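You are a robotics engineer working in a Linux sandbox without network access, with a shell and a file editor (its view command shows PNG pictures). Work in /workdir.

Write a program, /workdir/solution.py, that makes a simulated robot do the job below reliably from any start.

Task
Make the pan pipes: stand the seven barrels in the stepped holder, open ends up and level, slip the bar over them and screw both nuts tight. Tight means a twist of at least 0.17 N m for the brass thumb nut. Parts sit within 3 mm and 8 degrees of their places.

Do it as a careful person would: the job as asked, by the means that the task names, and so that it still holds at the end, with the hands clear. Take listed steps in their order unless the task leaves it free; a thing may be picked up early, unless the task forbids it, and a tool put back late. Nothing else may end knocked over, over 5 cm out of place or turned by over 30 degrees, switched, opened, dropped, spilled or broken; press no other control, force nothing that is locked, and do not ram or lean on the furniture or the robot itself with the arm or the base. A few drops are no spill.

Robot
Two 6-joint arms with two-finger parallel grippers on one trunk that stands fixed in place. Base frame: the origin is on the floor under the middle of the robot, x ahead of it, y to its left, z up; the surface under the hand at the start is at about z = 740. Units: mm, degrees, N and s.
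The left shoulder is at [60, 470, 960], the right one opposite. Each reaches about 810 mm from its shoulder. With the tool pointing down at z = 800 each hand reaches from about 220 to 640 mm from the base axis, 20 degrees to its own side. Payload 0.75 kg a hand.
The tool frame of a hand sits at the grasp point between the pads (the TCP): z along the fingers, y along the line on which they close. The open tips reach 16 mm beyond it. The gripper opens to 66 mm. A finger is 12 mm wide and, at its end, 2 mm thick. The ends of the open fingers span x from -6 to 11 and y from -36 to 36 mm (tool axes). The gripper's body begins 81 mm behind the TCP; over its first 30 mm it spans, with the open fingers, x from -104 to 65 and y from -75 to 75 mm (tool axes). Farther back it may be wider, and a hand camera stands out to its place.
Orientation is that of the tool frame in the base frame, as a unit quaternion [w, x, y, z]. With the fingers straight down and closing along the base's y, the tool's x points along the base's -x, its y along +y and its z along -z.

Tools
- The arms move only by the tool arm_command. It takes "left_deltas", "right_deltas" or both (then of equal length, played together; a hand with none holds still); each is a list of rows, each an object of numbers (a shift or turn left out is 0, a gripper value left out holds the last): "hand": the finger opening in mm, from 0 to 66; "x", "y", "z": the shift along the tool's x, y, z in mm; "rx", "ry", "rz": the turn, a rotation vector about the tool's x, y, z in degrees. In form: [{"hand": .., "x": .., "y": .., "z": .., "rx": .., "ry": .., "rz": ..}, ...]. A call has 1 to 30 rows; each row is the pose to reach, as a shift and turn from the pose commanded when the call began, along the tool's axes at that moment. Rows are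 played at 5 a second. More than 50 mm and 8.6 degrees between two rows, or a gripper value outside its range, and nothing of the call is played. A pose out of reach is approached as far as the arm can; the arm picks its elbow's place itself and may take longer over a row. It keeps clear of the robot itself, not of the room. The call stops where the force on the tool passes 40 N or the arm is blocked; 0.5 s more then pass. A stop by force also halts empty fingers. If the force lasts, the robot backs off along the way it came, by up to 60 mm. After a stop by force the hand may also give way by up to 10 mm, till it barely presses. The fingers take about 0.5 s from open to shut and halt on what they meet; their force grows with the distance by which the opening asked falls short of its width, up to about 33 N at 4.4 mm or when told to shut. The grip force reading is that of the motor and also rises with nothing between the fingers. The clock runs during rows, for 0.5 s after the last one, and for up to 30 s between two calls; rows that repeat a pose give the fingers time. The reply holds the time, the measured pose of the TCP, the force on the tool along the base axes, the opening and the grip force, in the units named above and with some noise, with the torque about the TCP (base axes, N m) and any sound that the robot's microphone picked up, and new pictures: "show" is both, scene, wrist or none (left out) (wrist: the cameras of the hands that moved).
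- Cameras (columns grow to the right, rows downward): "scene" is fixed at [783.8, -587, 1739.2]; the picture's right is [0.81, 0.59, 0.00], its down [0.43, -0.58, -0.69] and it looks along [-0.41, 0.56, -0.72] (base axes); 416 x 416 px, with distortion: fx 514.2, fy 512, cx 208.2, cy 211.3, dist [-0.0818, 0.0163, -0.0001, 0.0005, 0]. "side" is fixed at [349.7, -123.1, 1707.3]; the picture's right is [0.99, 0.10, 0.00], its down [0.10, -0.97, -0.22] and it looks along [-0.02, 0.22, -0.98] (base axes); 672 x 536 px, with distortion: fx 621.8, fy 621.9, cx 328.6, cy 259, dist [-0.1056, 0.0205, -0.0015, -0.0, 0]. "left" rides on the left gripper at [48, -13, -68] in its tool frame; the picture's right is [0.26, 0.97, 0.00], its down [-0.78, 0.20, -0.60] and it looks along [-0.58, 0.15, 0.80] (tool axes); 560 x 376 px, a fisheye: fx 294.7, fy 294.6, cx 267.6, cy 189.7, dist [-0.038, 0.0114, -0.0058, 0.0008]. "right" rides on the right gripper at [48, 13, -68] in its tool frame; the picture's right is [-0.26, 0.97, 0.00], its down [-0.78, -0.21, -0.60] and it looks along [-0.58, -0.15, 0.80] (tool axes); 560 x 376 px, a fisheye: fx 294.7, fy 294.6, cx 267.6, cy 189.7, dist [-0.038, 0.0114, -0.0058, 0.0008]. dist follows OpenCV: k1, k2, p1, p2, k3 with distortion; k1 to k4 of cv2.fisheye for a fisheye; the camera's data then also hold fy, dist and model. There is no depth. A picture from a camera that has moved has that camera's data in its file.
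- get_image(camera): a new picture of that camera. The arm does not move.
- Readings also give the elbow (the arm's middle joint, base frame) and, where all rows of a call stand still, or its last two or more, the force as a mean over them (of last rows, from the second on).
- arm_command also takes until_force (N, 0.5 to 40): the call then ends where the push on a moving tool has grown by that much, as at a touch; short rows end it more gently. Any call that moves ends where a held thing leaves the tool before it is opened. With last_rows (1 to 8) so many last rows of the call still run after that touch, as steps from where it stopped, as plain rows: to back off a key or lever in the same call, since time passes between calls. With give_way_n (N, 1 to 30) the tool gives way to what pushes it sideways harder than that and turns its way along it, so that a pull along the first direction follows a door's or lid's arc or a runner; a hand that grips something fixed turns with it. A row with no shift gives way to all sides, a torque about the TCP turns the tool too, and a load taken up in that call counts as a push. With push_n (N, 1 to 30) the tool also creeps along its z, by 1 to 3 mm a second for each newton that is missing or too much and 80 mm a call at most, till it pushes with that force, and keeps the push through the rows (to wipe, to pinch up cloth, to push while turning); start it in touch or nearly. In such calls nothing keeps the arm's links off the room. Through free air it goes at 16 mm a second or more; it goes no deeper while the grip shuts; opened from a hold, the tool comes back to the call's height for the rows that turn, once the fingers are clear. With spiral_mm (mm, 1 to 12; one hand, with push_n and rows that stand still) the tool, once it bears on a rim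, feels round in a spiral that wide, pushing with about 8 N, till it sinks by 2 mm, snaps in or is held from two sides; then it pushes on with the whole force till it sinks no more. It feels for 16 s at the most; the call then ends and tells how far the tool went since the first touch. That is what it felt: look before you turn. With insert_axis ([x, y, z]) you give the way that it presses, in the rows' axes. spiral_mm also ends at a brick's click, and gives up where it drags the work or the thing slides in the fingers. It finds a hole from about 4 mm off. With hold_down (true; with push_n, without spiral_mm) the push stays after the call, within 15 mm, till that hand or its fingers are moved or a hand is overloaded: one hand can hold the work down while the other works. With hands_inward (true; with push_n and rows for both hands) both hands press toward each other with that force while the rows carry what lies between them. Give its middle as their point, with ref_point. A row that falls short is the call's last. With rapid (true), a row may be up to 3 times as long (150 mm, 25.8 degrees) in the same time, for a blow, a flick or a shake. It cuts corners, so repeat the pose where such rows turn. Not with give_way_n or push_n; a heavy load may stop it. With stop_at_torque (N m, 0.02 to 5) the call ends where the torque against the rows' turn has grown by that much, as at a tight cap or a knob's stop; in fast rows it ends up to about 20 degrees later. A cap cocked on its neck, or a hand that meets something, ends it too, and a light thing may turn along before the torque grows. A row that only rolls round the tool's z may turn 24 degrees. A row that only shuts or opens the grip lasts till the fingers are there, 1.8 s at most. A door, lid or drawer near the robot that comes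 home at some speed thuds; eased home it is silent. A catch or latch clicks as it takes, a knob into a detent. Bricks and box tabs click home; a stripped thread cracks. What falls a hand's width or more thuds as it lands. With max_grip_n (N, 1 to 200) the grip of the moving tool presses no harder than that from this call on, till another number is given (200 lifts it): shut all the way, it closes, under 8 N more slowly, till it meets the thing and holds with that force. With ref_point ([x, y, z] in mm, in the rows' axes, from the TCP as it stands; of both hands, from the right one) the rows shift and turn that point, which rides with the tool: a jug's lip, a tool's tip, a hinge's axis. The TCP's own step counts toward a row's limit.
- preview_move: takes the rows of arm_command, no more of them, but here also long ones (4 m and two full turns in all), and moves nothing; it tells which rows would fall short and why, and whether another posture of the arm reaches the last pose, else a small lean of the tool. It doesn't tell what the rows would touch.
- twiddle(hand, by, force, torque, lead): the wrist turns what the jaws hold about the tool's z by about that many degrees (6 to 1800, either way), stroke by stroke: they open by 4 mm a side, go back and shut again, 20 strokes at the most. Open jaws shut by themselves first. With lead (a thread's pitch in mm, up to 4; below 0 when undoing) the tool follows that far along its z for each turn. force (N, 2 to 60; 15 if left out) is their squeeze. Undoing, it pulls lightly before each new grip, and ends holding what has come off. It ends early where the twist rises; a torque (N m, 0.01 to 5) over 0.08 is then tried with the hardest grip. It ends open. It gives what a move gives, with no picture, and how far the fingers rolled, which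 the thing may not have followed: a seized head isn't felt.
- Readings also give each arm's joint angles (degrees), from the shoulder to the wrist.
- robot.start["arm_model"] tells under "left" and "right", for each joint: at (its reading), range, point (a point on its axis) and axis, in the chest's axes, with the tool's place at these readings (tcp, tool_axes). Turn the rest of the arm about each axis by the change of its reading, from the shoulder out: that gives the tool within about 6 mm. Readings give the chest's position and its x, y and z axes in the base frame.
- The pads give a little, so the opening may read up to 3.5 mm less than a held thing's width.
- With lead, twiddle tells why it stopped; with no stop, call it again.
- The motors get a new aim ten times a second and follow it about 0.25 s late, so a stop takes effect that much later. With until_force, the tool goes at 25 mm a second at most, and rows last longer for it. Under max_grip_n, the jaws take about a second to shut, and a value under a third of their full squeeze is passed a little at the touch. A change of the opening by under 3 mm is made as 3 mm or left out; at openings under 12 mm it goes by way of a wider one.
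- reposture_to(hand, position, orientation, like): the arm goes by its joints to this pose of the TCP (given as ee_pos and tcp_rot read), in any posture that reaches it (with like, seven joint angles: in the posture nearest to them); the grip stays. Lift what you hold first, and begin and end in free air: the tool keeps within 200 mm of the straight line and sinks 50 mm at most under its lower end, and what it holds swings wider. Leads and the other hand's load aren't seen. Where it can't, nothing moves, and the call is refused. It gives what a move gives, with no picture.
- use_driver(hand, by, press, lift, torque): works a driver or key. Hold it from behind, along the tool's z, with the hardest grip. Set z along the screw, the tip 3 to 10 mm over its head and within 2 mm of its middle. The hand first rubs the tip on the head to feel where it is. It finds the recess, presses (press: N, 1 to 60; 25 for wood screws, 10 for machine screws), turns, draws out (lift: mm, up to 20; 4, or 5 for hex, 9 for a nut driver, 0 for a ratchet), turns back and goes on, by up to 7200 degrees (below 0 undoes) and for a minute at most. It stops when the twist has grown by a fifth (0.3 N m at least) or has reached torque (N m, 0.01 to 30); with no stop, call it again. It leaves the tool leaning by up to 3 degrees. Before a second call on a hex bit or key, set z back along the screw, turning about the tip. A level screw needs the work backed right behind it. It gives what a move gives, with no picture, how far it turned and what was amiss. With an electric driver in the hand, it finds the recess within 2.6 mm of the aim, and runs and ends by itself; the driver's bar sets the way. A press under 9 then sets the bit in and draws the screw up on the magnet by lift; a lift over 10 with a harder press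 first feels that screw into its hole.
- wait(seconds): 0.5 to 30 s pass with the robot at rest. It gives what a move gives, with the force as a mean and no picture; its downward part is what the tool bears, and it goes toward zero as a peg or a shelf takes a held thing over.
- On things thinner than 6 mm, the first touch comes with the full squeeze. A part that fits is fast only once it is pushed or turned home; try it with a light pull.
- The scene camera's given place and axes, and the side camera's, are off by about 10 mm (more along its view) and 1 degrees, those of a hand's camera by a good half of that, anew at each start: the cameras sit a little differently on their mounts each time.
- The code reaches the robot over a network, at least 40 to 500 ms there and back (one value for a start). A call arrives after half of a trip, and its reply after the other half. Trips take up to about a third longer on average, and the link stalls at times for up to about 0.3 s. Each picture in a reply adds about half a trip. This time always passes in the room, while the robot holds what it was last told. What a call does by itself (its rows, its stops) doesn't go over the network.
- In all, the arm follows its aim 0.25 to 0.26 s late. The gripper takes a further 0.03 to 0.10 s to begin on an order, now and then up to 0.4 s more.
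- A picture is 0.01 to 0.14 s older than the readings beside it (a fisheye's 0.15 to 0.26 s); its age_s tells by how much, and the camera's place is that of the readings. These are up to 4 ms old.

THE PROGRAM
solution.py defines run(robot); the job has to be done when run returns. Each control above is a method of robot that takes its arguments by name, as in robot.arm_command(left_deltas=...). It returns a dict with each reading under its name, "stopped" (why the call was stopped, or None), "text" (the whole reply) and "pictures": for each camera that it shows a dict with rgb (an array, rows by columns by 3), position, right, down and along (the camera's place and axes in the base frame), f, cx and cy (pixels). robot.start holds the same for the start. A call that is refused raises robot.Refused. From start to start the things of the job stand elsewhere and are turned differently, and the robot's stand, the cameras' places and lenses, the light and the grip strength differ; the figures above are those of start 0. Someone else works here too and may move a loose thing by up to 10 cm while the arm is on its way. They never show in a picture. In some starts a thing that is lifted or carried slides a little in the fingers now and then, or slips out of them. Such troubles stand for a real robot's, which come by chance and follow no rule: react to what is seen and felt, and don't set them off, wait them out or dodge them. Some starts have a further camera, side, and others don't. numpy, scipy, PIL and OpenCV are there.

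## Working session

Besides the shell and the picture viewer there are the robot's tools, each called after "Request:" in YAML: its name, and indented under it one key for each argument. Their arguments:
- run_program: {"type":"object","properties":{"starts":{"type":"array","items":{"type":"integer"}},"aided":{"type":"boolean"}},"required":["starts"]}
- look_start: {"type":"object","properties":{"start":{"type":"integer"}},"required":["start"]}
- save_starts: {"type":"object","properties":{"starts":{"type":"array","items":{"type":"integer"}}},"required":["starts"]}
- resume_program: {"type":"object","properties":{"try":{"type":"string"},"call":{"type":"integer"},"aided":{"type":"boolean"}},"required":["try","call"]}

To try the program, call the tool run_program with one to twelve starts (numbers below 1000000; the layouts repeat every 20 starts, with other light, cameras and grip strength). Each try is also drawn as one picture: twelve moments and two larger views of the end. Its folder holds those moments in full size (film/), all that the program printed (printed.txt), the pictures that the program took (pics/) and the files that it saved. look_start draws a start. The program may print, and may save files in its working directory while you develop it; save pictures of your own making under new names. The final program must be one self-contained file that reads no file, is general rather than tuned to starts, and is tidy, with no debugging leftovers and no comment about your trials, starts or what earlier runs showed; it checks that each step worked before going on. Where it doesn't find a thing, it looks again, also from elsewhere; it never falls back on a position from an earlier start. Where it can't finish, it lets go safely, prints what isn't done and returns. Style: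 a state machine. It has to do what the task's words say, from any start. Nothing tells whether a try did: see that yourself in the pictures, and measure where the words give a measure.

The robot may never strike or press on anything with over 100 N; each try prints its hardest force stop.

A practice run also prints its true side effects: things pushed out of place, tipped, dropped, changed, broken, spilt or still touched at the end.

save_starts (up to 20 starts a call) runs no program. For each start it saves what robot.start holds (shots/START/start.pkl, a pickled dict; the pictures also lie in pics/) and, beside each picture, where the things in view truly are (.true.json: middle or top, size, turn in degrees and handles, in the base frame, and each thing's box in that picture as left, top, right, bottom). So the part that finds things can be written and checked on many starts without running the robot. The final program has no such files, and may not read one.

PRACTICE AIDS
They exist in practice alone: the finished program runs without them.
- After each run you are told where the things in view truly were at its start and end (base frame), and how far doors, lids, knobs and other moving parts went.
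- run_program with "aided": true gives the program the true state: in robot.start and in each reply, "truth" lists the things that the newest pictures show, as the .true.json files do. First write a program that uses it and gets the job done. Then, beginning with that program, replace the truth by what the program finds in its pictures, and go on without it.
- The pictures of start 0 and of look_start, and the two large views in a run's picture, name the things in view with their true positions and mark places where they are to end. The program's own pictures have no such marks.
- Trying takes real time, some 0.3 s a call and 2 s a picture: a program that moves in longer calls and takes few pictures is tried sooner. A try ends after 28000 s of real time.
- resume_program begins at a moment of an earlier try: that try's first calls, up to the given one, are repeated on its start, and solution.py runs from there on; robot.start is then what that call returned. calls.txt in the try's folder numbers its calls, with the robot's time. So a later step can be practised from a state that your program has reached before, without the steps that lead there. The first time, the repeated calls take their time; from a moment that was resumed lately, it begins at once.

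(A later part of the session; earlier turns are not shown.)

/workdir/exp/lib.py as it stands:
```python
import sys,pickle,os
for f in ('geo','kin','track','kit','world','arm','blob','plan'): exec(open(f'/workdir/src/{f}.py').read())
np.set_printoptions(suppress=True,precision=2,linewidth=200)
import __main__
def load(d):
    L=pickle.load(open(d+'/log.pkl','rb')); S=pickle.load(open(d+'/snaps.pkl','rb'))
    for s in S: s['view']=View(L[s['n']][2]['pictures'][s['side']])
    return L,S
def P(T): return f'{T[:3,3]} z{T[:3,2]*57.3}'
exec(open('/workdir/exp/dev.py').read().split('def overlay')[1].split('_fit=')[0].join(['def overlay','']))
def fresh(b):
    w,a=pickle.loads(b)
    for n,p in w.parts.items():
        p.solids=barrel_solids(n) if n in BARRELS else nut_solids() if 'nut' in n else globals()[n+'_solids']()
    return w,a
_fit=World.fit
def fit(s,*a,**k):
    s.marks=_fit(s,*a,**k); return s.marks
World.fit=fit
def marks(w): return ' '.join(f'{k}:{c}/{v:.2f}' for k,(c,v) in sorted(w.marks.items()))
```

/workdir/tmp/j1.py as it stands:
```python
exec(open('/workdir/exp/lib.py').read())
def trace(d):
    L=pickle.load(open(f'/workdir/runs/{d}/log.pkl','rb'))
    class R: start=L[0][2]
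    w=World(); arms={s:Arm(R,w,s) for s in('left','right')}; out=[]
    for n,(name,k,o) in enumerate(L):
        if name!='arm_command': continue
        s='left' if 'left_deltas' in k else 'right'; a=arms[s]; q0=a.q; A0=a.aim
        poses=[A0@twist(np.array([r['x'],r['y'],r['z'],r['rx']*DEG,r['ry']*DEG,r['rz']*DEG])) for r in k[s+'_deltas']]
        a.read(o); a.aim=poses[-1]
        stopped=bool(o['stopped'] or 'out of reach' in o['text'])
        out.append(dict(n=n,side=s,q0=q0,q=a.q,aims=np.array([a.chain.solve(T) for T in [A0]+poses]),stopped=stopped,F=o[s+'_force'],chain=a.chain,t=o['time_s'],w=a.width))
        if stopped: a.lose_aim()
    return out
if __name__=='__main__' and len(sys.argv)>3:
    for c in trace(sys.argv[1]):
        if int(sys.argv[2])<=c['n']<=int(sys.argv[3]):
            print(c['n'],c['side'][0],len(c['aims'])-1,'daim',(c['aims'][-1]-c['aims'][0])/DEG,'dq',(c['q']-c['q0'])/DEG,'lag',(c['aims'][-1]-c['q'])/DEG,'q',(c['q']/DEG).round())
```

```bash
cd /workdir && cut -c1-260 runs/019_start3/printed.txt | sed -n 1,140p
```

```text
== survey None call 0 t 0 real 0
  look 0 l th-1 az-0 d [0. 0. 0.] [0. 0. 0.] fingers:118/1.00  
  look 1 r th-1 az0 d [0. 0. 0.] [0. 0. 0.] fingers:118/1.00  
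  look 4 r th-1 az65 d [ 14.  -29.7   1.5] [4.3 2.8 3.3] board:344/0.94 fingers:105/0.94 holder:115/0.94 orange:41/0.63  
  look 5 r th15 az165 d [ 0.6 -1.4  0.3] [0.1 0.  0. ] board:323/0.73 fingers:110/0.75 holder:155/0.90 yellow:53/0.64  
  look 7 r th15 az-45 d [-0.7 -0.2 -0.3] [ 0.1 -0.1  0.2] board:223/0.95 fingers:114/0.98 holder:200/0.96  
  look 10 l th1 az-57 d [-7.   0.7  0.8] [-0.3 -1.7  0.2] board:372/0.91 fingers:114/0.87 holder:163/0.83  
  look 12 l th15 az90 d [-1.1 -1.8 -0.3] [ 0.1 -0.4  0.2] bar:80/0.62 board:277/0.95 fingers:89/0.88 holder:130/0.98  
  look 14 l th15 az-165 d [ 0.2  0.9 -0.2] [ 0.1 -0.  -0.3] board:374/0.76 fingers:108/0.65 green:6/0.00 holder:216/0.89 purple:37/0.65  
== pick red call 14 t 71 real 45
  look 17 l th-0 az16 d [ 0.6 -0.2  1.4] [-0.1 -0.1  0.2] board:276/0.94 fingers:116/0.97 holder:50/0.94 purple:41/0.63 red:84/0.88  | est-true [-0.3 -0.2 -0.1] tilt 0/0
      recheck gain 0.000 match 0.86 d [0. 0. 0.] 0.0deg [ 59.8 159.7  10.9] z[-0.   0.1 57.3]
== carry red call 22 t 92 real 57
  look 26 l th-0 az-136 d [-0.3 -0.1 -1.6] [ 0.1  0.1 -0. ] board:206/0.88 fingers:71/0.83 holder:199/0.96 red:66/0.92  | est-true [-0.2  0.1 -1.5] tilt 1/1
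      recheck gain 0.017 match 0.88 d [-0.7 -0.7 -0. ] 1.0deg hand [ 0.1  0.  91.9] -0.9
== insert red call 26 t 106 real 69
  look 27 l th1 az-135 d [0.2 0.1 0.5] [-0. -0. -0.] blue:43/0.70 board:194/0.81 fingers:73/0.74 holder:178/0.92 red:51/0.90  | est-true [ 0.1  0.1 -0.6] tilt 0/1
      recheck gain 0.050 match 0.87 d [0. 0. 1.] 0.5deg hand [ 0.1  0.  92. ] -0.8
      ease 28 gap [-0.3  0.1 33.8] tilt 0.2 F [0.9, -1.9, 1.7]
      ease 29 gap [ 0.5 -0.2 28.9] tilt 0.3 F [-0.2, -0.6, 1.9]
      ease 30 gap [ 1.3  0.4 21.5] tilt 0.4 F [0.4, -0.9, 1.6]
      ease 31 gap [ 1.1  0.4 12. ] tilt 0.1 F [0.1, -0.4, 2.6]
      ease 32 gap [1.5 0.1 2.6] tilt 0.2 F [0.0, -0.5, 1.6]
  look 32 l th1 az-135 d [-0.2 -0.1 -0.4] [-0.1 -0.   0.1] board:212/0.86 fingers:72/0.83 holder:181/0.82 red:27/0.78  | est-true [ 0.2  0.  -0.5] tilt 0/1
      recheck gain 0.041 match 0.82 d [-0.  0.  0.] 2.1deg hand [ 0.1 -0.  91.7] -0.9
  look 34 l th1 az-135 d [ 0.3  0.5 -0.2] [ 0.1  0.  -0. ] blue:43/0.70 board:264/0.86 fingers:111/0.82 holder:184/0.92 red:45/0.78  | est-true [ 0.6  0.2 -0.4] tilt 0/0
      recheck gain 0.098 match 0.59 d [0.  0.  2.5] 0.0deg [45.3 50.8 18.6] z[ 0.3  0.4 57.3]
== pick orange call 34 t 125 real 88
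  look 39 r th29 az165 d [ 0.8 -0.7  0.6] [ 0.1 -0.1 -0. ] board:261/0.92 fingers:119/0.40 holder:57/0.75 orange:80/0.90 REFUTED {'fingers'} | est-true [ 0.7 -0.8 -0.2] tilt 0/0
      recheck gain 0.020 match 0.74 d [-0.5  0.   0. ] 4.6deg [   0.9 -190.8   10.8] z[-0.3  0.  57.3]
== carry orange call 44 t 154 real 105
  look 47 r th30 az75 d [-1.5  0.3  0. ] [0.1 0.1 0.1] board:191/0.97 fingers:83/0.89 holder:41/0.98 orange:88/0.69  | est-true [-1.3 -2.1  2.3] tilt 1/1
      recheck gain 0.108 match 0.72 d [-0.7 -2.5 -1.5] 1.7deg hand [ 1.5 -0.1 82. ] -31.0
  look 47 r th30 az75 d [ 0.1 -0.  -0. ] [0. 0. 0.] board:196/0.96 fingers:88/0.89 holder:42/0.95 orange:102/0.89  | est-true [-0.7 -0.9  0.1] tilt 2/1
== insert orange call 47 t 164 real 116
  look 48 r th28 az75 d [-0.  -0.1 -0.3] [-0.  0. -0.] blue:35/0.69 board:206/0.96 fingers:80/0.85 holder:69/0.91 orange:107/0.92  | est-true [-0.6 -0.6  0.3] tilt 0/2
      recheck gain 0.013 match 0.79 d [-0.1 -0.2  0.4] 0.6deg hand [ 2.2 -0.2 84. ] -27.7
      ease 49 gap [ 1.   0.9 33.8] tilt 0.4 F [-6.6, -8.9, -0.7]
      ease 50 gap [ 2.2  2.5 31.4] tilt 0.6 F [-0.9, -0.2, 0.5]
      ease 51 gap [ 3.9  5.1 27.6] tilt 1.3 F [2.8, 4.5, 7.7]
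orange: it caught on the rim
== recover orange call 51 t 174 real 126
== carry orange call 51 t 174 real 126
  look 54 r th28 az75 d [-0.1 -0.1  0.1] [ 0.  0. -0.] board:201/0.98 fingers:89/0.87 holder:39/0.95 orange:109/0.92  | est-true [-0.4 -1.   0.5] tilt 0/3
      recheck gain 0.001 match 0.79 d [ 0.1  0.2 -0.4] 0.0deg hand [ 2.2 -0.2 84.1] -28.6
== insert orange call 54 t 180 real 133
  look 55 r th28 az75 d [-0.   0.3  0.9] [ 0.1 -0.   0. ] board:195/0.99 fingers:84/0.86 holder:57/0.93 orange:109/0.90  | est-true [-0.2 -0.5  1.2] tilt 1/2
      recheck gain 0.001 match 0.79 d [ 0.1  0.2 -0.4] 0.0deg hand [ 2.2 -0.2 84.1] -28.8
      ease 56 gap [ 0.4 -1.7 31.3] tilt 0.8 F [-1.7, -4.4, 1.1]
      ease 57 gap [-1.1 -1.2 27.3] tilt 1.1 F [-5.8, -8.3, 0.5]
      ease 58 gap [ 0.2  2.2 18.9] tilt 0.6 F [-0.7, -2.2, 0.8]
  look 58 r th28 az75 d [ 0.  -0.4 -0.9] [-0.1  0.   0. ] board:199/0.97 fingers:82/0.85 holder:84/0.95 orange:89/0.94  | est-true [ 0.  -0.5  1. ] tilt 1/4
      recheck gain 0.007 match 0.74 d [ 0. -0.  0.] 2.3deg hand [ 2.2 -0.2 84.1] -29.2
  look 60 r th28 az74 d [-0.1 -0.3 -1.7] [-0.1  0.1 -0.1] board:208/1.00 fingers:113/0.94 holder:39/0.97 orange:62/0.85 red:23/0.57  | est-true [ 0.5 -0.7 -0.6] tilt 0/0
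      recheck gain 0.055 match 0.79 d [0.  0.  1.5] 0.0deg [45.6 33.4 30.4] z[-0.1 -0.1 57.3]
== pick yellow call 60 t 195 real 152
  look 62 r th-30 az-30 d [2.1 0.5 0.6] [ 0.1 -0.   0.1] bar:9/0.67 board:272/0.93 fingers:115/0.92 holder:78/0.76 yellow:74/0.50  | est-true [-0.2 -0.   0.4] tilt 0/0
      recheck gain 0.041 match -0.74 d [0. 0. 0.] 5.2deg [  60.1 -160.    10.7] z[-0.4  0.  57.3]
== carry yellow call 67 t 213 real 166
  look 70 r th-31 az-90 d [ 0.6 -0.1  0.2] [ 0.  -0.2 -0.1] bar:68/0.65 blue:32/0.69 board:231/0.90 fingers:104/0.76 holder:147/0.87 orange:33/0.61 yellow:32/0.88  | est-true [0.5 0.2 0.7] tilt 2/1
      recheck gain 0.061 match -0.69 d [0. 0. 0.] 2.6deg hand [-2.3 -0.  69.5] 28.5
== insert yellow call 70 t 222 real 174
  look 71 r th-29 az-90 d [-0.8  0.5 -0.3] [0.1 0.1 0.1] bar:74/0.66 blue:38/0.68 board:195/0.91 fingers:101/0.70 holder:135/0.84 orange:66/0.68 yellow:33/0.70  | est-true [ 0.3  1.  -0. ] tilt 1/1
      recheck gain 0.119 match -0.60 d [ 0.  -0.2  0.4] 3.3deg hand [-2.3 -0.  69.4] 28.1
      ease 72 gap [ 1.   1.6 37.2] tilt 0.6 F [-3.2, -3.8, 0.5]
      ease 73 gap [ 2.8  0.5 29.8] tilt 0.7 F [-0.4, -0.2, 2.5]
      ease 74 gap [ 4.6  3.3 27. ] tilt 1.5 F [1.6, 2.3, 7.3]
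yellow: it caught on the rim
== recover yellow call 74 t 234 real 185
== carry yellow call 74 t 234 real 185
  look 77 r th-28 az-90 d [ 0.1 -0.1 -0.2] [-0.  0.  0.] bar:79/0.65 blue:35/0.69 board:228/0.89 fingers:98/0.69 holder:136/0.88 orange:49/0.57 yellow:41/0.71  | est-true [-0.2  1.6 -0.4] tilt 0/2
      recheck gain 0.033 match -0.55 d [-0.  -0.9 -0.5] 2.0deg hand [-2.   0.  69.5] 27.3
== insert yellow call 77 t 239 real 191
  look 78 r th-27 az-90 d [-0.2  0.1  0.3] [ 0. -0.  0.] bar:80/0.62 board:203/0.90 fingers:103/0.75 holder:148/0.92 orange:47/0.64 yellow:46/0.61  | est-true [ 0.3  2.1 -0.6] tilt 0/3
      recheck gain 0.048 match -0.51 d [ 0.  -0.4 -1.3] 2.6deg hand [-1.9  0.  69.6] 27.1
      ease 79 gap [ 2.4  2.9 38.4] tilt 0.8 F [0.3, 1.3, 2.4]
      ease 80 gap [ 0.9  1.7 26.7] tilt 0.9 F [4.1, 6.0, 3.6]
      ease 81 gap [ 0.3  3.  22.3] tilt 1.2 F [1.4, 4.2, 2.3]
yellow: it caught on the rim
== recover yellow call 81 t 250 real 203
== carry yellow call 81 t 250 real 203
  look 84 r th-27 az-90 d [0.5 0.  0.2] [-0.   0.1 -0.1] bar:80/0.64 board:223/0.90 fingers:97/0.78 holder:129/0.88 orange:46/0.46 yellow:42/0.62 REFUTED {'orange'} | est-true [0.3 0.7 0. ] tilt 0/1
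      recheck gain 0.058 match -0.59 d [ 0.  -0.7 -3.1] 2.6deg hand [-2.2 -0.  69.2] 26.8
== insert yellow call 84 t 256 real 211
  look 85 r th-27 az-90 d [-0.4  0.1 -0.4] [ 0.  -0.   0.1] bar:80/0.60 board:195/0.91 fingers:101/0.75 holder:141/0.90 orange:46/0.54 yellow:44/0.77  | est-true [ 0.3  0.9 -0.3] tilt 0/1
      recheck gain 0.051 match -0.54 d [-0.  -0.2  0.4] 2.0deg hand [-2.4 -0.  69.2] 26.9
      ease 86 gap [ 2.1 -0.5 32. ] tilt 0.2 F [-2.6, -2.5, 1.5]
      ease 87 gap [ 2.4 -1.1 27.9] tilt 0.2 F [1.5, 2.6, 1.5]
      ease 88 gap [ 3.7  2.1 27.2] tilt 0.6 F [2.2, 1.9, 6.6]
yellow: it caught on the rim
== recover yellow call 88 t 267 real 222
== carry yellow call 88 t 267 real 222
  look 91 r th-27 az-89 d [-0. -0.  0.] [-0.  -0.1 -0. ] bar:80/0.59 board:233/0.89 fingers:100/0.77 holder:148/0.91 orange:43/0.35 yellow:42/0.71 REFUTED {'orange'} | est-true [0.5 0.6 0.3] tilt 0/1
      recheck gain 0.038 match -0.55 d [0. 0. 0.] 2.0deg hand [-2.6 -0.1 69.2] 27.4
== insert yellow call 91 t 272 real 227
  look 92 r th-27 az-90 d [ 0.2 -0.2  0.1] [ 0. -0.  0.] bar:80/0.65 board:214/0.91 fingers:99/0.77 holder:257/0.97 yellow:46/0.76  | est-true [-0.3  0.   0.6] tilt 0/1
      recheck gain 0.002 match -0.47 d [0. 0. 0.] 0.7deg hand [-2.6 -0.1 69.2] 27.6
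      ease 93 gap [-1.9  0.  35.4] tilt 0.5 F [-1.1, -3.0, 1.5]
      ease 94 gap [-1.6  0.4 28.8] tilt 0.5 F [-1.2, -0.9, 1.7]
      ease 95 gap [-0.5  2.  21.4] tilt 0.4 F [1.8, 0.0, 3.0]
      ease 96 gap [-0.1  1.8 13. ] tilt 0.3 F [0.7, 0.9, 2.3]
      ease 97 gap [-0.4  1.7  4.5] tilt 0.3 F [0.8, 0.7, 2.4]
  look 97 r th-27 az-91 d [-0.3 -0.3  0.1] [ 0.1 -0.1  0. ] board:190/0.94 fingers:97/0.70 holder:183/0.91 yellow:38/0.74  | est-true [ 0.2  0.3 -0.4] tilt 0/1
      recheck gain 0.000 match -0.62 d [0. 0. 0.] 0.0deg hand [-2.5 -0.1 69.4] 27.4
  look 99 r th-27 az-91 d [-0.7 -0.6 -1.7] [-0.2  0.2  0.1] bar:72/0.64 board:228/0.90 fingers:113/0.59 holder:226/0.84 orange:51/0.33 yellow:63/0.84 REFUTED {'orange'} | est-true [ 0.1 -0.6 -0.9] tilt 0/0
      recheck gain 0.104 match -0.08 d [ 0.   0.  -2.5] 0.0deg [45.1 17.2 41.4] z[ 0.1  0.2 57.3]
== pick green call 99 t 293 real 249
  look 103 l th1 az60 d [ 0.8 -0.3  0.2] [ 0.  -0.1 -0.1] board:197/0.99 fingers:115/0.96 green:73/0.93  | est-true [-0.2 -0.8  0.2] tilt 1/0
      recheck gain 0.083 match 0.79 d [0.5 1.  0. ] 0.0deg [ 59.9 219.6  10.9] z[-0.2 -0.6 57.3]
== carry green call 108 t 319 real 265
  look 111 l th0 az90 d [-0.5 -0.2 -0.5] [-0.1  0.1  0.1] bar:164/0.60 board:267/0.94 fingers:73/0.79 green:95/0.86 holder:377/0.97  | est-true [-0.   0.3 -1.3] tilt 1/0
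      recheck gain 0.016 match 0.79 d [-0.   0.5  0. ] 0.0deg hand [ 0.8 -0.  65.9] 0.7
== insert green call 111 t 329 real 273
  look 112 l th-1 az89 d [-0.1  0.3 -0.1] [ 0.  0. -0.] bar:165/0.59 board:270/0.92 fingers:74/0.84 green:84/0.83 holder:283/0.96  | est-true [ 0.1  0.2 -1. ] tilt 1/1
      recheck gain 0.014 match 0.76 d [-0.   0.   0.5] 0.0deg hand [ 0.8 -0.1 65.9] 0.6
      ease 113 gap [ 2.8 -2.4 35.6] tilt 1.0 F [0.5, -1.3, 1.5]
      ease 114 gap [-0.6  1.3 24.1] tilt 0.4 F [2.1, -3.7, 1.1]
      ease 115 gap [-0.4  0.7 17.5] tilt 0.9 F [1.5, -0.5, 1.7]
green: it caught on the rim
== recover green call 115 t 340 real 283
== carry green call 115 t 340 real 283
  look 118 l th-1 az90 d [-0.3 -0.1  0.1] [ 0.  -0.  -0.1] bar:161/0.60 board:267/0.91 fingers:74/0.84 green:86/0.90 holder:267/0.96  | est-true [-0.1 -0.  -1. ] tilt 0/1
      recheck gain 0.020 match 0.78 d [ 0.   0.5 -0. ] 0.0deg hand [ 0.8 -0.1 65.9] 0.5
== insert green call 118 t 346 real 289
  look 119 l th-0 az90 d [ 0.1 -0.   0. ] [-0.  0.  0.] bar:168/0.62 board:264/0.92 fingers:72/0.88 green:87/0.83 holder:263/0.92 orange:3/0.33 red:3/0.67  | est-true [-0.4 -0.3 -0.9] tilt 0/0
      recheck gain 0.023 match 0.78 d [ 0.   0.5 -0. ] 0.0deg hand [ 0.8 -0.1 66. ] 0.5
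      ease 120 gap [-0.4  2.  31.8] tilt 0.4 F [-1.6, 2.2, 0.7]
      ease 121 gap [-1.1  2.5 26.3] tilt 0.8 F [-4.8, 7.3, -0.1]
      ease 122 gap [ 1.3 -0.8 24.4] tilt 0.2 F [1.6, -2.2, 6.8]
green: it caught on the rim
== recover green call 122 t 355 real 296
== carry green call 122 t 355 real 296
  look 125 l th-1 az90 d [ 0.  -0.1  0. ] [-0. -0. -0.] bar:161/0.57 board:259/0.91 fingers:73/0.86 green:85/0.92 holder:254/0.94  | est-true [-0.4  0.2 -0.6] tilt 0/0
      recheck gain 0.010 match 0.77 d [ 0.   0.5 -0. ] 0.0deg hand [ 0.8 -0.1 66. ] 0.6
== insert green call 125 t 360 real 301
  look 126 l th-0 az90 d [-0.2 -0.   0.1] [-0.  0.  0.] bar:168/0.66 board:262/0.92 fingers:72/0.86 green:92/0.87 holder:305/0.97  | est-true [ 0.3  0.1 -1.2] tilt 0/0
      recheck gain 0.011 match 0.76 d [-0.   0.   0.5] 0.7deg hand [ 0.8 -0.1 66.1] 0.7
      ease 127 gap [-0.6  2.8 32.5] tilt 0.8 F [-6.1, 6.4, -1.2]
      ease 128 gap [ 2.2  0.  27.8] tilt 0.7 F [-5.2, 6.8, -0.6]
      ease 129 gap [ 5.3 -3.  26.2] tilt 0.2 F [1.2, -1.5, 8.5]
```

View /workdir/runs/019_start3/film.png

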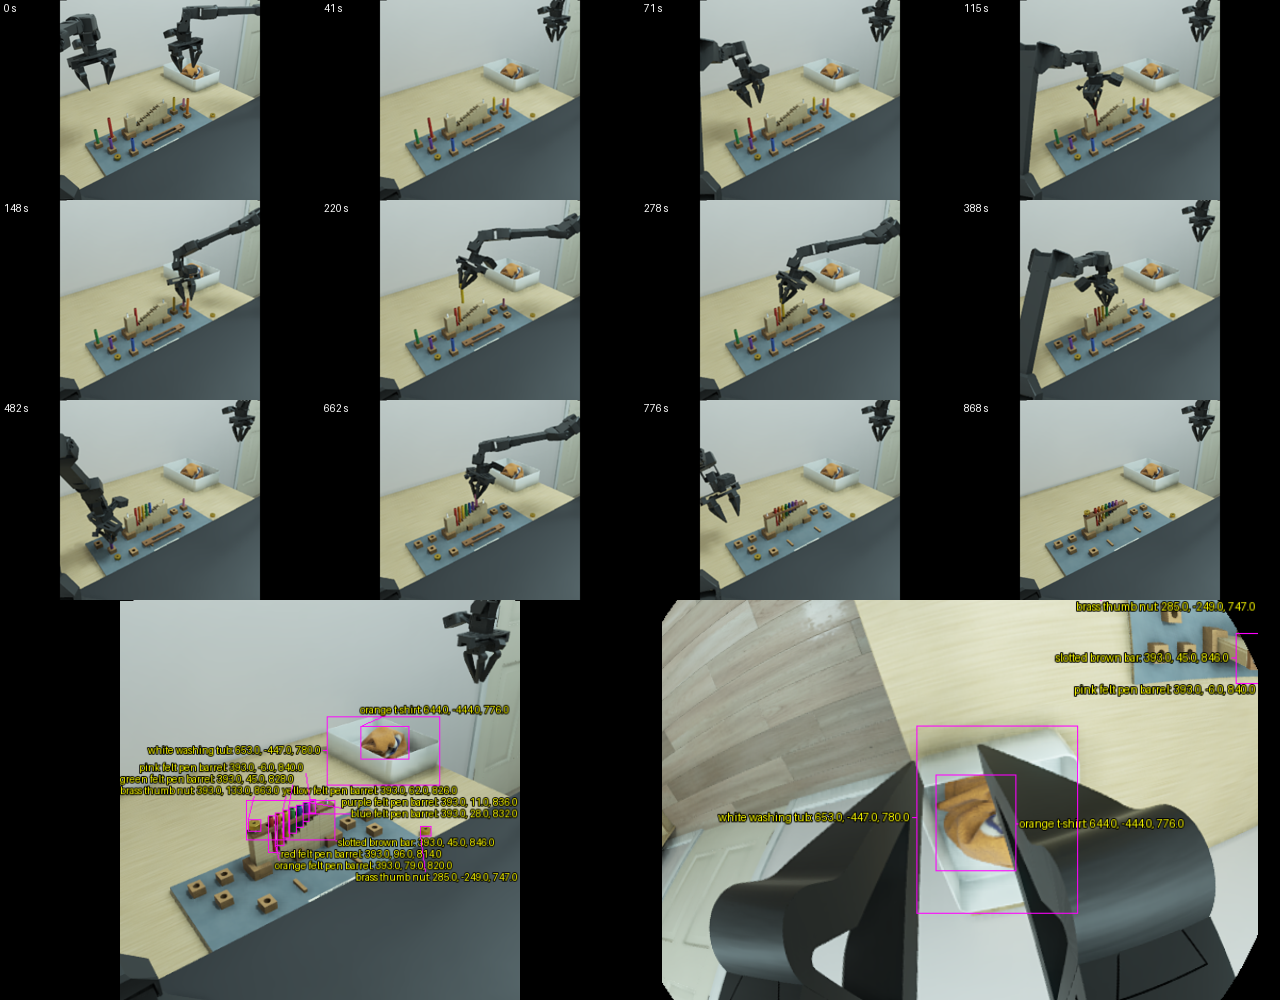

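```bash
cd /workdir && cut -c1-230 runs/019_start3/printed.txt | sed -n 140,420p | grep -v "recheck\|^  look" ; cut -c1-250 runs/019_start3/printed.txt | grep -A1 "look 2[5-9][0-9]\|look 3[0-9][0-9]" | grep -v "^--\|^==\|ease"
```

```text
      ease 129 gap [ 5.3 -3.  26.2] tilt 0.2 F [1.2, -1.5, 8.5]
green: it caught on the rim
== recover green call 129 t 370 real 311
== carry green call 129 t 370 real 311
== insert green call 132 t 376 real 317
      ease 134 gap [-1.1  1.3 34.2] tilt 0.9 F [-0.7, 1.7, 1.7]
      ease 135 gap [-1.4 -1.3 29.8] tilt 0.7 F [0.6, -0.3, 2.8]
      ease 136 gap [-0.9 -1.4 20.7] tilt 0.8 F [1.5, 0.6, 3.2]
      ease 137 gap [-1.3 -1.  10.5] tilt 0.7 F [2.3, -0.8, 2.3]
      ease 138 gap [-1.4 -1.1  1.1] tilt 0.8 F [0.1, 0.9, 1.9]
== pick blue call 140 t 396 real 338
== carry blue call 148 t 421 real 354
== insert blue call 151 t 431 real 363
      ease 153 gap [ 3.2 -1.6 34.4] tilt 0.7 F [1.8, -1.4, 2.1]
      ease 154 gap [-0.8 -0.4 24.1] tilt 0.4 F [4.7, -4.7, 1.1]
      ease 155 gap [-0.9 -0.1 17.2] tilt 0.7 F [0.5, -1.4, 1.2]
blue: it caught on the rim
== recover blue call 155 t 442 real 373
== carry blue call 155 t 442 real 373
== insert blue call 158 t 447 real 379
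      ease 160 gap [ 0.7  0.7 32.8] tilt 0.2 F [1.5, -1.1, 1.9]
      ease 161 gap [-0.9 -0.4 30.3] tilt 0.2 F [1.8, -0.7, 1.3]
      ease 162 gap [-0.7 -0.6 22.6] tilt 0.3 F [0.3, 0.2, 2.0]
      ease 163 gap [-0.6 -0.6 11.9] tilt 0.3 F [0.4, 0.4, 1.4]
      ease 164 gap [-0.3 -1.1  3.4] tilt 0.3 F [0.6, 0.3, 3.0]
== pick purple call 166 t 468 real 402
== carry purple call 173 t 484 real 415
== insert purple call 176 t 493 real 423
      ease 178 gap [ 0.4 -1.5 37.2] tilt 0.1 F [-1.2, 1.5, 1.7]
      ease 179 gap [ 0.4 -1.  28.3] tilt 0.2 F [1.1, -1.8, 1.8]
      ease 180 gap [ 1.  -1.3 20.9] tilt 0.4 F [0.1, -1.3, 2.7]
      ease 181 gap [ 1.2 -1.2 13.1] tilt 0.5 F [0.6, -1.0, 2.5]
      ease 182 gap [ 0.7 -0.5  2.5] tilt 0.2 F [-2.3, 1.7, 2.7]
purple: it did not go in
== recover purple call 182 t 509 real 440
== carry purple call 182 t 509 real 440
== insert purple call 185 t 515 real 446
      ease 187 gap [-0.4 -0.1 35. ] tilt 0.4 F [-5.2, 8.2, 0.0]
      ease 188 gap [ 1.4 -2.5 32.8] tilt 0.6 F [1.4, -1.2, 2.1]
      ease 189 gap [ 3.1 -4.3 26.4] tilt 0.9 F [2.1, -1.9, 8.7]
purple: it caught on the rim
== recover purple call 189 t 526 real 455
== carry purple call 189 t 526 real 455
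== insert purple call 192 t 530 real 460
      ease 194 gap [ 1.3  0.1 31.6] tilt 0.6 F [2.7, -1.0, 1.6]
      ease 195 gap [ 0.5  0.5 27.6] tilt 0.5 F [0.9, -2.5, 2.5]
      ease 196 gap [-0.  -2.5 24.5] tilt 1.0 F [-1.0, 2.0, 3.2]
purple: it caught on the rim
== recover purple call 196 t 541 real 470
== carry purple call 196 t 541 real 470
== insert purple call 199 t 546 real 475
      ease 201 gap [-1.7  1.  29.3] tilt 0.4 F [3.8, -4.8, 1.1]
      ease 202 gap [-2.3  0.6 29.2] tilt 0.4 F [-1.6, 2.4, -0.7]
      ease 203 gap [-0.5 -2.1 25.6] tilt 0.5 F [1.2, -1.3, 2.3]
purple: it caught on the rim
== recover purple call 203 t 556 real 484
== carry purple call 203 t 556 real 484
== insert purple call 206 t 561 real 489
      ease 208 gap [-0.7  2.  37.4] tilt 0.3 F [2.7, -3.1, -0.1]
      ease 209 gap [ 2.1  0.4 35. ] tilt 0.5 F [2.7, -5.0, 1.2]
      ease 210 gap [ 2.8  0.4 30.9] tilt 0.8 F [-0.4, 1.0, 0.3]
purple: it caught on the rim
== recover purple call 210 t 571 real 497
== carry purple call 210 t 571 real 497
== insert purple call 213 t 575 real 501
      ease 215 gap [-1.7  0.3 31.4] tilt 0.8 F [-5.3, 7.7, -1.0]
      ease 216 gap [-0.9 -0.4 28.3] tilt 0.9 F [-5.3, 7.3, -0.5]
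      ease 217 gap [ 2.3 -2.4 25.2] tilt 0.4 F [0.2, -0.2, 5.5]
purple: it caught on the rim
== recover purple call 217 t 584 real 510
== carry purple call 217 t 584 real 510
== insert purple call 220 t 589 real 517
      ease 222 gap [ 0.2  1.1 33.1] tilt 0.4 F [1.4, -1.1, 1.7]
      ease 223 gap [-0.6  0.8 27.1] tilt 0.6 F [-2.8, 4.5, 0.4]
      ease 224 gap [-0.6 -0.8 21.3] tilt 0.4 F [-1.6, 2.5, 0.8]
      ease 225 gap [-0.4 -1.  12.3] tilt 0.4 F [1.1, -0.5, 2.0]
      ease 226 gap [-0.3 -1.2  4.8] tilt 0.4 F [0.7, -1.5, 1.5]
== pick pink call 228 t 609 real 536
== carry pink call 236 t 632 real 552
== insert pink call 239 t 641 real 561
      ease 241 gap [ 0.4  0.1 32.4] tilt 0.0 F [0.9, 1.0, 2.6]
      ease 242 gap [ 0.4 -0.1 29.4] tilt 0.0 F [1.7, 0.5, 2.0]
      ease 243 gap [ 1.3  1.  24. ] tilt 0.2 F [1.0, -0.4, 7.5]
pink: it caught on the rim
== recover pink call 243 t 650 real 569
== carry pink call 243 t 650 real 569
== insert pink call 246 t 655 real 574
      ease 248 gap [-0.  -0.6 30.9] tilt 0.4 F [0.8, 2.7, 1.5]
      ease 249 gap [ 0.  -0.7 29. ] tilt 0.3 F [1.4, 2.6, 1.6]
      ease 250 gap [ 0.2 -0.2 21.7] tilt 0.2 F [1.0, 1.4, 2.7]
      ease 251 gap [ 0.1 -0.1 13.9] tilt 0.2 F [0.8, 1.5, 2.8]
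      ease 252 gap [0.5 0.5 4.1] tilt 0.3 F [-0.5, 1.8, 1.9]
== pick bar call 254 t 675 real 594
== carry bar call 264 t 705 real 614
== insert bar call 266 t 710 real 620
      ease 268 gap [-1.4  1.8 32.1] tilt 0.9 F [-6.3, 7.0, 0.8]
      ease 269 gap [-0.3  1.1 28.3] tilt 1.0 F [-5.8, 7.5, -1.2]
      ease 270 gap [ 1.8 -1.4 22.9] tilt 0.5 F [-1.3, 1.7, 1.9]
      ease 271 gap [ 3.8 -1.4 19.3] tilt 0.4 F [0.6, -0.1, 11.5]
bar: it caught on the rim
== recover bar call 271 t 722 real 634
== carry bar call 271 t 722 real 634
== insert bar call 273 t 726 real 638
      ease 275 gap [ 2.  -0.4 33.6] tilt 0.1 F [0.9, -1.0, 1.5]
      ease 276 gap [ 0.3  2.  25.7] tilt 0.4 F [3.0, -3.5, 1.3]
      ease 277 gap [ 0.9  0.6 21.2] tilt 0.2 F [0.2, -0.4, 1.3]
      ease 278 gap [-0.1  0.8 11.5] tilt 0.2 F [-0.3, 0.4, 1.6]
      ease 279 gap [0.  0.  2.5] tilt 0.2 F [-0.5, -0.6, 2.6]
== search left nut call 281 t 747 real 663
      resting 1.2s spot [-47.2 192.6  24.9] pose [-48.2 191.1  11. ] z[ 0.   0.  57.3] match 0.47
== pick left nut call 287 t 773 real 683
== carry left nut call 296 t 797 real 699
== insert left nut call 299 t 809 real 710
      ease 301 gap [-0.9  0.1 12. ] tilt 0.7 F [0.5, -0.5, 2.2]
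      ease 302 gap [-0.9 -0.   7. ] tilt 0.9 F [-2.8, 2.5, 0.9]
      ease 303 gap [ 0.9 -0.4  0.9] tilt 0.7 F [1.0, -0.2, 9.5]
left nut: it is not where it should be
== recover left nut call 305 t 824 real 726
== search left nut call 306 t 826 real 727
      resting 1.4s spot [ 47.4  89.5 124.3] pose [ 45.6  87.4 115.8] z[ 0.2  0.2 57.3] match 0.65
== screw left nut call 312 t 849 real 746
left nut: no hand has room to turn it
== recover left nut call 312 t 849 real 746
== screw left nut call 313 t 852 real 748
left nut: no hand has room to turn it
== recover left nut call 313 t 852 real 748
== screw left nut call 314 t 854 real 749
left nut: no hand has room to turn it
== recover left nut call 314 t 854 real 749
== screw left nut call 315 t 855 real 750
left nut: no hand has room to turn it
== recover left nut call 315 t 855 real 750
== screw left nut call 316 t 856 real 751
left nut: no hand has room to turn it
== recover left nut call 316 t 856 real 751
== screw left nut call 317 t 858 real 752
left nut: no hand has room to turn it
== recover left nut call 317 t 858 real 752
== screw left nut call 318 t 859 real 753
left nut: no hand has room to turn it
== give_up left nut call 318 t 859 real 753
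== leave left nut call 318 t 859 real 753
Not done: left nut, right nut
END t 868.0 calls 320 troubles {'orange': 1, 'yellow': 3, 'green': 3, 'blue': 1, 'purple': 6, 'pink': 1, 'bar': 1, 'left nut': 8} real 758
  look 252 r th-10 az-90 d [-0.1 -0.1 -0.2] [-0.  -0.  -0.1] board:260/0.92 fingers:93/0.69 green:27/0.48 holder:320/0.90 pink:33/0.58 REFUTED {'green'} | est-true [-0.6 -0.3 -1. ] tilt 0/1
      recheck gain 0.017 match 0.94 d [-0.   0.1 -0.5] 1.9deg hand [ 0.  0. 41.] 10.4
  look 254 r th-10 az-90 d [ 0.4 -0.1 -0.2] [-0.   0.1  0.1] bar:142/0.55 board:334/0.93 fingers:112/0.88 holder:308/0.92 pink:40/0.85  | est-true [ 0.3  1.  -0.3] tilt 0/0
      recheck gain 0.023 match 0.73 d [0.  0.  1.5] 0.0deg [ 45.2 -50.2  70.6] z[ 0.2  0.4 57.3]
  look 259 l th-0 az90 d [-0.1 -0.5 -0.4] [-0.1 -0.   0. ] bar:229/0.79 board:296/0.88 fingers:116/0.76 holder:27/1.00  | est-true [-0.   0.  -0.2] tilt 0/0
      recheck gain 0.010 match 0.80 d [0. 0. 0.] 0.3deg [-50.  -20.   18.7] z[-0.1 -0.  57.3]
  look 266 l th0 az90 d [-0.3  0.3  0.3] [ 0.  -0.2  0. ] bar:228/0.73 blue:14/0.64 board:292/0.94 fingers:77/0.77 green:14/0.64 holder:158/0.92 purple:12/0.58  | est-true [-0.9  0.   0.5] tilt 0/0
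      recheck gain 0.002 match 0.73 d [-0.  -0.5  0.5] 0.0deg hand [-0.1  0.7  1.5] -0.7
  look 267 l th1 az90 d [ 0.6  0.3 -0.4] [0.  0.2 0.1] bar:221/0.68 board:285/0.92 fingers:76/0.79 holder:168/0.96  | est-true [0.7 0.1 0.8] tilt 1/1
      recheck gain 0.002 match 0.74 d [-0.   1.5  0. ] 0.3deg hand [-0.1  0.8  1.4] -0.7
  look 273 l th1 az90 d [-0.4 -0.5  0.4] [-0.  -0.2 -0.1] bar:229/0.72 board:293/0.91 fingers:78/0.76 green:13/0.69 holder:152/0.91 pink:12/0.58 purple:18/0.61  | est-true [ 0.2 -0.   0.8] tilt 0/1
      recheck gain 0.003 match 0.74 d [-0.  3.  0.] 0.9deg hand [-0.2  0.9  1.3] -0.8
  look 274 l th1 az90 d [ 0.3  0.  -0. ] [ 0.   0.1 -0.1] bar:220/0.69 board:291/0.90 fingers:77/0.77 green:15/0.60 holder:264/0.94  | est-true [ 0.4 -0.5  1.2] tilt 0/1
      recheck gain 0.003 match 0.73 d [-0.   1.5  0. ] 0.3deg hand [-0.2  1.   1.2] -0.8
  look 279 l th1 az90 d [-0.4 -0.1 -0.2] [ 0. -0.  0.] bar:108/0.71 board:298/0.91 fingers:78/0.74 holder:58/0.95 orange:20/0.65 yellow:27/0.67  | est-true [-0.4 -0.1  0.6] tilt 0/1
      recheck gain 0.004 match 0.50 d [ 0. -1. -0.] 0.6deg hand [-0.2  1.   1.2] -0.8
  look 281 l th1 az90 d [ 0.5  0.  -0.4] [ 0.1  0.1 -0. ] bar:101/0.79 board:360/0.92 fingers:114/0.73 green:36/0.69 holder:4/0.25 orange:25/0.64 red:24/0.54 yellow:31/0.68  | est-true [ 0.6 -1.3  1.2] tilt 1/0
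      recheck gain 0.006 match 0.51 d [ 0.  0. -1.] 0.0deg [ 45.6  -0.3 103.2] z[ 0.7  0.5 57.3]
  look 283 l th-1 az105 d [0.5 0.  0.7] [-0.  -0.1 -0. ] board:249/0.89 fingers:120/0.69  
  look 284 l th-0 az90 d [-0.1 -0.3  0.2] [ 0.  0. -0.] board:263/0.94 fingers:120/0.74  
  look 286 l th15 az-90 d [-0.   0.4 -0.4] [ 0.1  0.1 -0. ] blue:4/0.00 board:470/0.82 fingers:117/0.93 green:5/0.40 holder:32/0.91 orange:4/0.25 pink:3/0.33 purple:4/0.00 red:6/0.67 yellow:2/0.50  
  look 287 l th31 az-165 d [ 0.3 -0.1 -0.1] [ 0.   0.1 -0. ] board:408/0.75 fingers:121/0.46 holder:53/0.79 orange:2/0.00 REFUTED {'fingers'} 
      resting 1.2s spot [-47.2 192.6  24.9] pose [-48.2 191.1  11. ] z[ 0.   0.  57.3] match 0.47
  look 291 l th-0 az-0 d [ 0.4 -0.5  0. ] [0.1 0.1 0.1] board:286/0.95 fingers:118/0.95 left nut:79/0.97  | est-true [-0.8 -0.4  1.4] tilt 0/0
      recheck gain 0.000 match 0.77 d [0. 0. 0.] 16.7deg [-48.7 190.7  12.4] z[-0.5 -0.1 57.3]
  look 299 l th1 az-165 d [ 0.  -0.3  0.1] [ 0.1 -0.  -0. ] bar:124/0.69 board:455/0.80 fingers:83/0.99 holder:83/0.67 left nut:77/0.91 orange:17/0.65  | est-true [0.9 0.3 1.2] tilt 1/1
      recheck gain 0.014 match 0.20 d [-0.   0.  -0.5] 4.2deg hand [-0.2  0.1  4.9] 0.0
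  look 300 l th0 az-165 d [ 0.  -0.1  0.1] [-0.1  0.  -0.1] board:434/0.80 fingers:82/0.87 holder:92/0.76 left nut:87/0.89 orange:6/0.17 yellow:2/0.50  | est-true [1.1 0.2 1.5] tilt 1/0
      recheck gain 0.023 match 0.16 d [ 1.   0.3 -0.5] 10.4deg hand [-0.2  0.1  4.9] 0.2
  look 303 l th0 az-165 d [-0.4  0.2  0. ] [-0.1 -0.1  0. ] bar:84/0.63 board:441/0.80 fingers:84/0.77 holder:89/0.78 left nut:89/0.99  | est-true [ 0.  -0.1  1. ] tilt 1/0
      recheck gain 0.019 match 0.22 d [ 0.5  0.1 -0. ] 0.0deg hand [-0.2  0.1  4.9] 0.4
  look 305 l th1 az-165 d [ 0.3  0.1 -0.5] [ 0.1  0.1 -0. ] bar:126/0.63 blue:3/0.00 board:481/0.78 fingers:111/0.95 green:19/0.42 holder:78/0.67 left nut:71/0.31 orange:8/0.62 REFUTED {'green', 'left nut'} | est-true [ 0.9 -0.2  0.1] tilt 0/0
      recheck gain 0.086 match 0.08 d [ 0.   0.  -8.5] 0.0deg [ 45.8  87.8 116.1] z[ 0.4  0.1 57.3]
  look 307 l th0 az-165 d [ 0.1 -0.2  0.3] [-0.   0.1 -0. ] bar:127/0.62 board:512/0.78 fingers:109/0.71 holder:67/0.72 orange:15/0.67 pink:5/0.40 purple:4/0.00 red:26/0.62  
  look 308 l th-0 az-120 d [0.1 0.2 0.4] [-0.   0.1  0.1] blue:8/0.12 board:409/0.91 fingers:116/0.88 green:7/0.00 holder:43/0.67 purple:13/0.54 red:7/0.43  
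  look 309 l th15 az-105 d [-0.5 -0.6 -0.4] [ 0.  -0.  -0.1] blue:11/0.45 board:366/0.94 fingers:121/0.98 green:10/0.50 holder:53/0.58 pink:9/0.67 purple:12/0.67 red:12/0.50  
  look 311 l th15 az30 d [ 0.4  0.2 -0.1] [-0.1  0.1  0.1] board:238/0.92 fingers:120/1.00 green:3/0.67 holder:34/1.00 yellow:14/0.64  
  look 312 l th15 az105 d [ 0.  -0.8 -0. ] [ 0.1  0.  -0.1] bar:65/0.60 board:408/0.96 fingers:115/0.70 holder:16/1.00 orange:14/0.07 red:39/0.64 REFUTED {'orange'} 
      resting 1.4s spot [ 47.4  89.5 124.3] pose [ 45.6  87.4 115.8] z[ 0.2  0.2 57.3] match 0.65
```

```bash
cd /workdir && python3 tmp/j1.py 019_start3 109 138; cat tmp/j2.py; cat tmp/j3.py
```

```text
109 l 8 daim [  0.05  -8.45 -10.26   0.07  18.7   -0.23] dq [ 0.01 -8.56 -9.78 -0.   18.29 -0.02] lag [ 0.16 -1.1  -0.41 -0.14  0.28  0.19] q [30. 11. 94. -1. 75. 87.]
110 l 21 daim [ 21.55  29.65 -45.39   0.36  16.72  52.03] dq [ 21.37  28.99 -46.9    0.03  17.92  51.66] lag [ 0.34 -0.44  1.1   0.19 -0.92  0.56] q [ 52.  40.  47.  -1.  93. 139.]
111 l 6 daim [  0.17  -1.3   10.66   0.2  -10.27   0.03] dq [  0.31  -0.82  11.71  -0.08 -11.26   0.58] lag [ 0.2  -0.92  0.05  0.46  0.07  0.02] q [ 52.  40.  59.  -1.  82. 139.]
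112 l 5 daim [-0.91  0.99  0.14  0.53 -1.2  -1.86] dq [-0.25  0.03 -0.32  0.3  -0.61 -1.46] lag [-0.46  0.03  0.51  0.69 -0.52 -0.38] q [ 52.  40.  59.  -1.  81. 138.]
113 l 12 daim [ 0.19  0.37  1.59 -0.   -1.96  0.2 ] dq [-0.05  0.54  0.92  0.01 -1.98 -0.01] lag [-0.22 -0.14  1.17  0.68 -0.5  -0.17] q [ 52.  40.  60.  -1.  79. 138.]
114 l 9 daim [ 0.4  -0.52  2.29 -0.   -1.77  0.41] dq [ 0.03 -0.02  2.26  0.03 -1.67  0.12] lag [ 0.15 -0.64  1.2   0.64 -0.6   0.12] q [ 52.  40.  62.  -1.  78. 138.]
115 l 12 daim [-0.01  0.61  1.07 -0.   -1.68 -0.  ] dq [ 0.04 -0.03  1.35 -0.03 -1.76  0.12] lag [ 0.11 -0.    0.93  0.67 -0.52 -0.  ] q [ 52.  40.  63.  -1.  76. 138.]
116 l 6 daim [  0.03  -3.87 -13.08   0.02  14.34  -0.26] dq [  0.02  -2.72 -11.7    0.16  13.86  -0.2 ] lag [ 0.12 -1.15 -0.46  0.53 -0.04 -0.06] q [ 52.  37.  51.  -1.  90. 138.]
117 l 3 daim [-0.24  3.32 -2.34 -0.04  1.9   0.86] dq [-0.02  2.35 -3.43  0.15  2.55  0.38] lag [-0.11 -0.18  0.64  0.33 -0.69  0.41] q [ 52.  40.  48.  -1.  92. 138.]
118 l 6 daim [-0.21 -0.04 10.17 -0.17 -9.69 -0.03] dq [-0.01  0.22  9.22 -0.17 -9.72  0.33] lag [-0.31 -0.43  1.59  0.33 -0.66  0.06] q [ 52.  40.  57.  -1.  83. 139.]
119 l 7 daim [-0.19  0.63  1.38 -0.02 -1.52 -0.72] dq [-0.12  0.28  1.95 -0.06 -1.82 -0.17] lag [-0.37 -0.09  1.02  0.36 -0.36 -0.49] q [ 52.  40.  59.  -1.  81. 138.]
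120 l 5 daim [ 0.41  0.47 -0.31  0.01 -0.16  0.41] dq [-0.02  0.36  0.25 -0.03 -0.38 -0.  ] lag [ 0.06  0.02  0.46  0.4  -0.14 -0.08] q [ 52.  41.  59.  -1.  80. 138.]
121 l 5 daim [ 0.19  0.6  -0.49  0.   -0.11  0.19] dq [ 0.04  0.63 -0.09 -0.03 -0.06  0.16] lag [ 0.21 -0.01  0.07  0.44 -0.19 -0.05] q [ 52.  41.  59.  -1.  80. 139.]
122 l 9 daim [-0.01  0.4   0.85 -0.   -1.25  0.  ] dq [ 0.01  0.22 -0.03  0.03 -0.92  0.1 ] lag [ 0.19  0.16  0.95  0.41 -0.52 -0.14] q [ 52.  42.  59.  -1.  79. 139.]
123 l 6 daim [  0.03  -2.72 -12.65  -0.05  13.74  -0.21] dq [  0.07  -1.34 -12.13  -0.04  13.35  -0.39] lag [ 0.15 -1.22  0.43  0.39 -0.13  0.04] q [ 52.  40.  47.  -1.  93. 138.]
124 l 3 daim [-0.06 -1.24  2.47  0.1  -1.08  0.21] dq [ 0.02 -0.61  1.74  0.02 -0.81  0.02] lag [ 0.07 -1.85  1.17  0.48 -0.4   0.23] q [ 52.  40.  49.  -1.  92. 138.]
125 l 6 daim [-0.13  1.98  7.98  0.07 -8.67  0.04] dq [-0.06  0.52  7.51  0.12 -8.5   0.04] lag [-0.01 -0.4   1.64  0.43 -0.58  0.24] q [ 52.  40.  56.  -1.  83. 138.]
126 l 9 daim [ 0.09  0.17  2.42 -0.22 -2.57  0.06] dq [-0.   -0.02  3.24 -0.05 -2.94  0.02] lag [ 0.09 -0.21  0.82  0.25 -0.21  0.27] q [ 52.  40.  60.  -1.  81. 138.]
127 l 7 daim [-0.59  0.97 -1.27 -0.01  0.3  -0.59] dq [-0.17  0.69 -0.53  0.02  0.28 -0.23] lag [-0.32  0.07  0.08  0.23 -0.2  -0.09] q [ 51.  41.  59.  -1.  81. 138.]
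128 l 6 daim [ 0.09  1.05 -1.19  0.    0.14  0.09] dq [-0.05  1.19 -1.26 -0.    0.06 -0.07] lag [-0.19 -0.08  0.15  0.23 -0.12  0.07] q [ 51.  42.  58.  -1.  81. 138.]
129 l 9 daim [-0.01  0.4   0.93 -0.   -1.33  0.01] dq [-0.04  0.15  0.03 -0.02 -0.99  0.02] lag [-0.15  0.18  1.06  0.24 -0.46  0.06] q [ 51.  42.  58.  -1.  80. 138.]
130 l 6 daim [  0.03  -2.25 -13.09   0.    13.69   0.26] dq [  0.03  -1.19 -12.8   -0.18  13.76   0.44] lag [-0.15 -0.89  0.76  0.43 -0.54 -0.13] q [ 51.  41.  45.  -1.  94. 139.]
131 l 3 daim [ 0.6  -2.54  4.75  0.2  -2.15 -1.  ] dq [ 0.18 -1.42  3.98  0.35 -2.09 -0.95] lag [ 0.26 -2.01  1.53  0.29 -0.6  -0.17] q [ 52.  40.  49.  -1.  92. 138.]
132 l 6 daim [ 0.05  1.96  7.98 -0.4  -8.46  0.73] dq [ 0.08  0.41  8.04 -0.31 -8.58  0.3 ] lag [ 0.23 -0.46  1.47  0.2  -0.47  0.26] q [ 52.  40.  57.  -1.  83. 138.]
133 l 8 daim [-0.13  0.08  2.24  0.25 -2.62  0.31] dq [-0.02  0.02  2.25  0.15 -2.27  0.18] lag [ 0.12 -0.4   1.46  0.3  -0.82  0.39] q [ 52.  40.  59.  -1.  81. 138.]
134 l 7 daim [ 0.28  0.55  0.1   0.   -0.65  0.29] dq [ 0.04  0.41  0.25 -0.06 -0.59  0.08] lag [ 0.36 -0.26  1.31  0.35 -0.88  0.6 ] q [ 52.  40.  60.  -1.  80. 138.]
135 l 6 daim [ 0.12  0.44  0.28 -0.   -0.72  0.13] dq [ 0.16  0.36  0.2   0.06 -0.79  0.26] lag [ 0.31 -0.18  1.39  0.3  -0.81  0.47] q [ 52.  41.  60.  -1.  79. 138.]
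136 l 10 daim [-0.01  0.49  0.93 -0.   -1.42  0.01] dq [ 0.05  0.55  0.77 -0.16 -1.29 -0.03] lag [ 0.26 -0.25  1.56  0.46 -0.93  0.51] q [ 52.  41.  61.  -1.  78. 138.]
137 l 10 daim [-0.01  0.53  0.85 -0.   -1.38  0.01] dq [-0.03  0.31  1.42  0.08 -1.82  0.04] lag [ 0.28 -0.04  0.99  0.38 -0.5   0.47] q [ 52.  42.  62.  -1.  76. 138.]
138 l 11 daim [-0.01  0.58  0.77 -0.   -1.35  0.01] dq [ 0.    0.73  0.53  0.02 -1.11  0.05] lag [ 0.27 -0.19  1.24  0.35 -0.74  0.43] q [ 52.  42.  63.  -1.  75. 138.]
import sys; A=sys.argv[1:]; sys.argv=sys.argv[:1]
exec(open('/workdir/tmp/j1.py').read())
for c in trace(A[0]):
    if int(A[1])<=c['n']<=int(A[2]):
        f=lambda q:c['chain'].forward(q)[0]; S=np.r_[1,1,1,57.3,57.3,57.3]
        print(c['n'],c['side'][0],len(c['aims'])-1,'cmd',difference(f(c['aims'][0]),f(c['aims'][-1]))*S,'moved',difference(f(c['q0']),f(c['q']))*S,'err',difference(f(c['q']),f(c['aims'][-1]))*S,c['t'])
import sys; A=sys.argv[1:]; sys.argv=sys.argv[:1]
exec(open('/workdir/tmp/j1.py').read())
L=pickle.load(open(f'/workdir/runs/{A[0]}/log.pkl','rb')); C=trace(A[0])
for c in C:
    o=L[c['n']][2]; s=c['side']; J=c['chain'].forward(c['q'])[1]
    c['tau']=J.T@np.r_[np.array(o.get(s+'_mean force',o[s+'_force']))/1000,o[s+'_moment']]; c['lag']=(c['aims'][-1]-c['q'])/DEG
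for s in('left','right'):
    cs=[c for c in C if c['side']==s and c['n']>20]; X=np.array([c['tau'] for c in cs]); Y=np.array([c['lag'] for c in cs])
    for j in range(6):
        p=np.polyfit(X[:,j],Y[:,j],1); print(s,j+1,p,'res',np.std(Y[:,j]-np.polyval(p,X[:,j])).round(2),'sd',Y[:,j].std().round(2),'tau',np.percentile(X[:,j],[3,20,50,80,97]))
for c in C:
    if 46<=c['n']<=58 or 110<=c['n']<=122: print(c['n'],'dq',(c['q']-c['q0'])/DEG,'lag',c['lag'],'tau',c['tau'])
```

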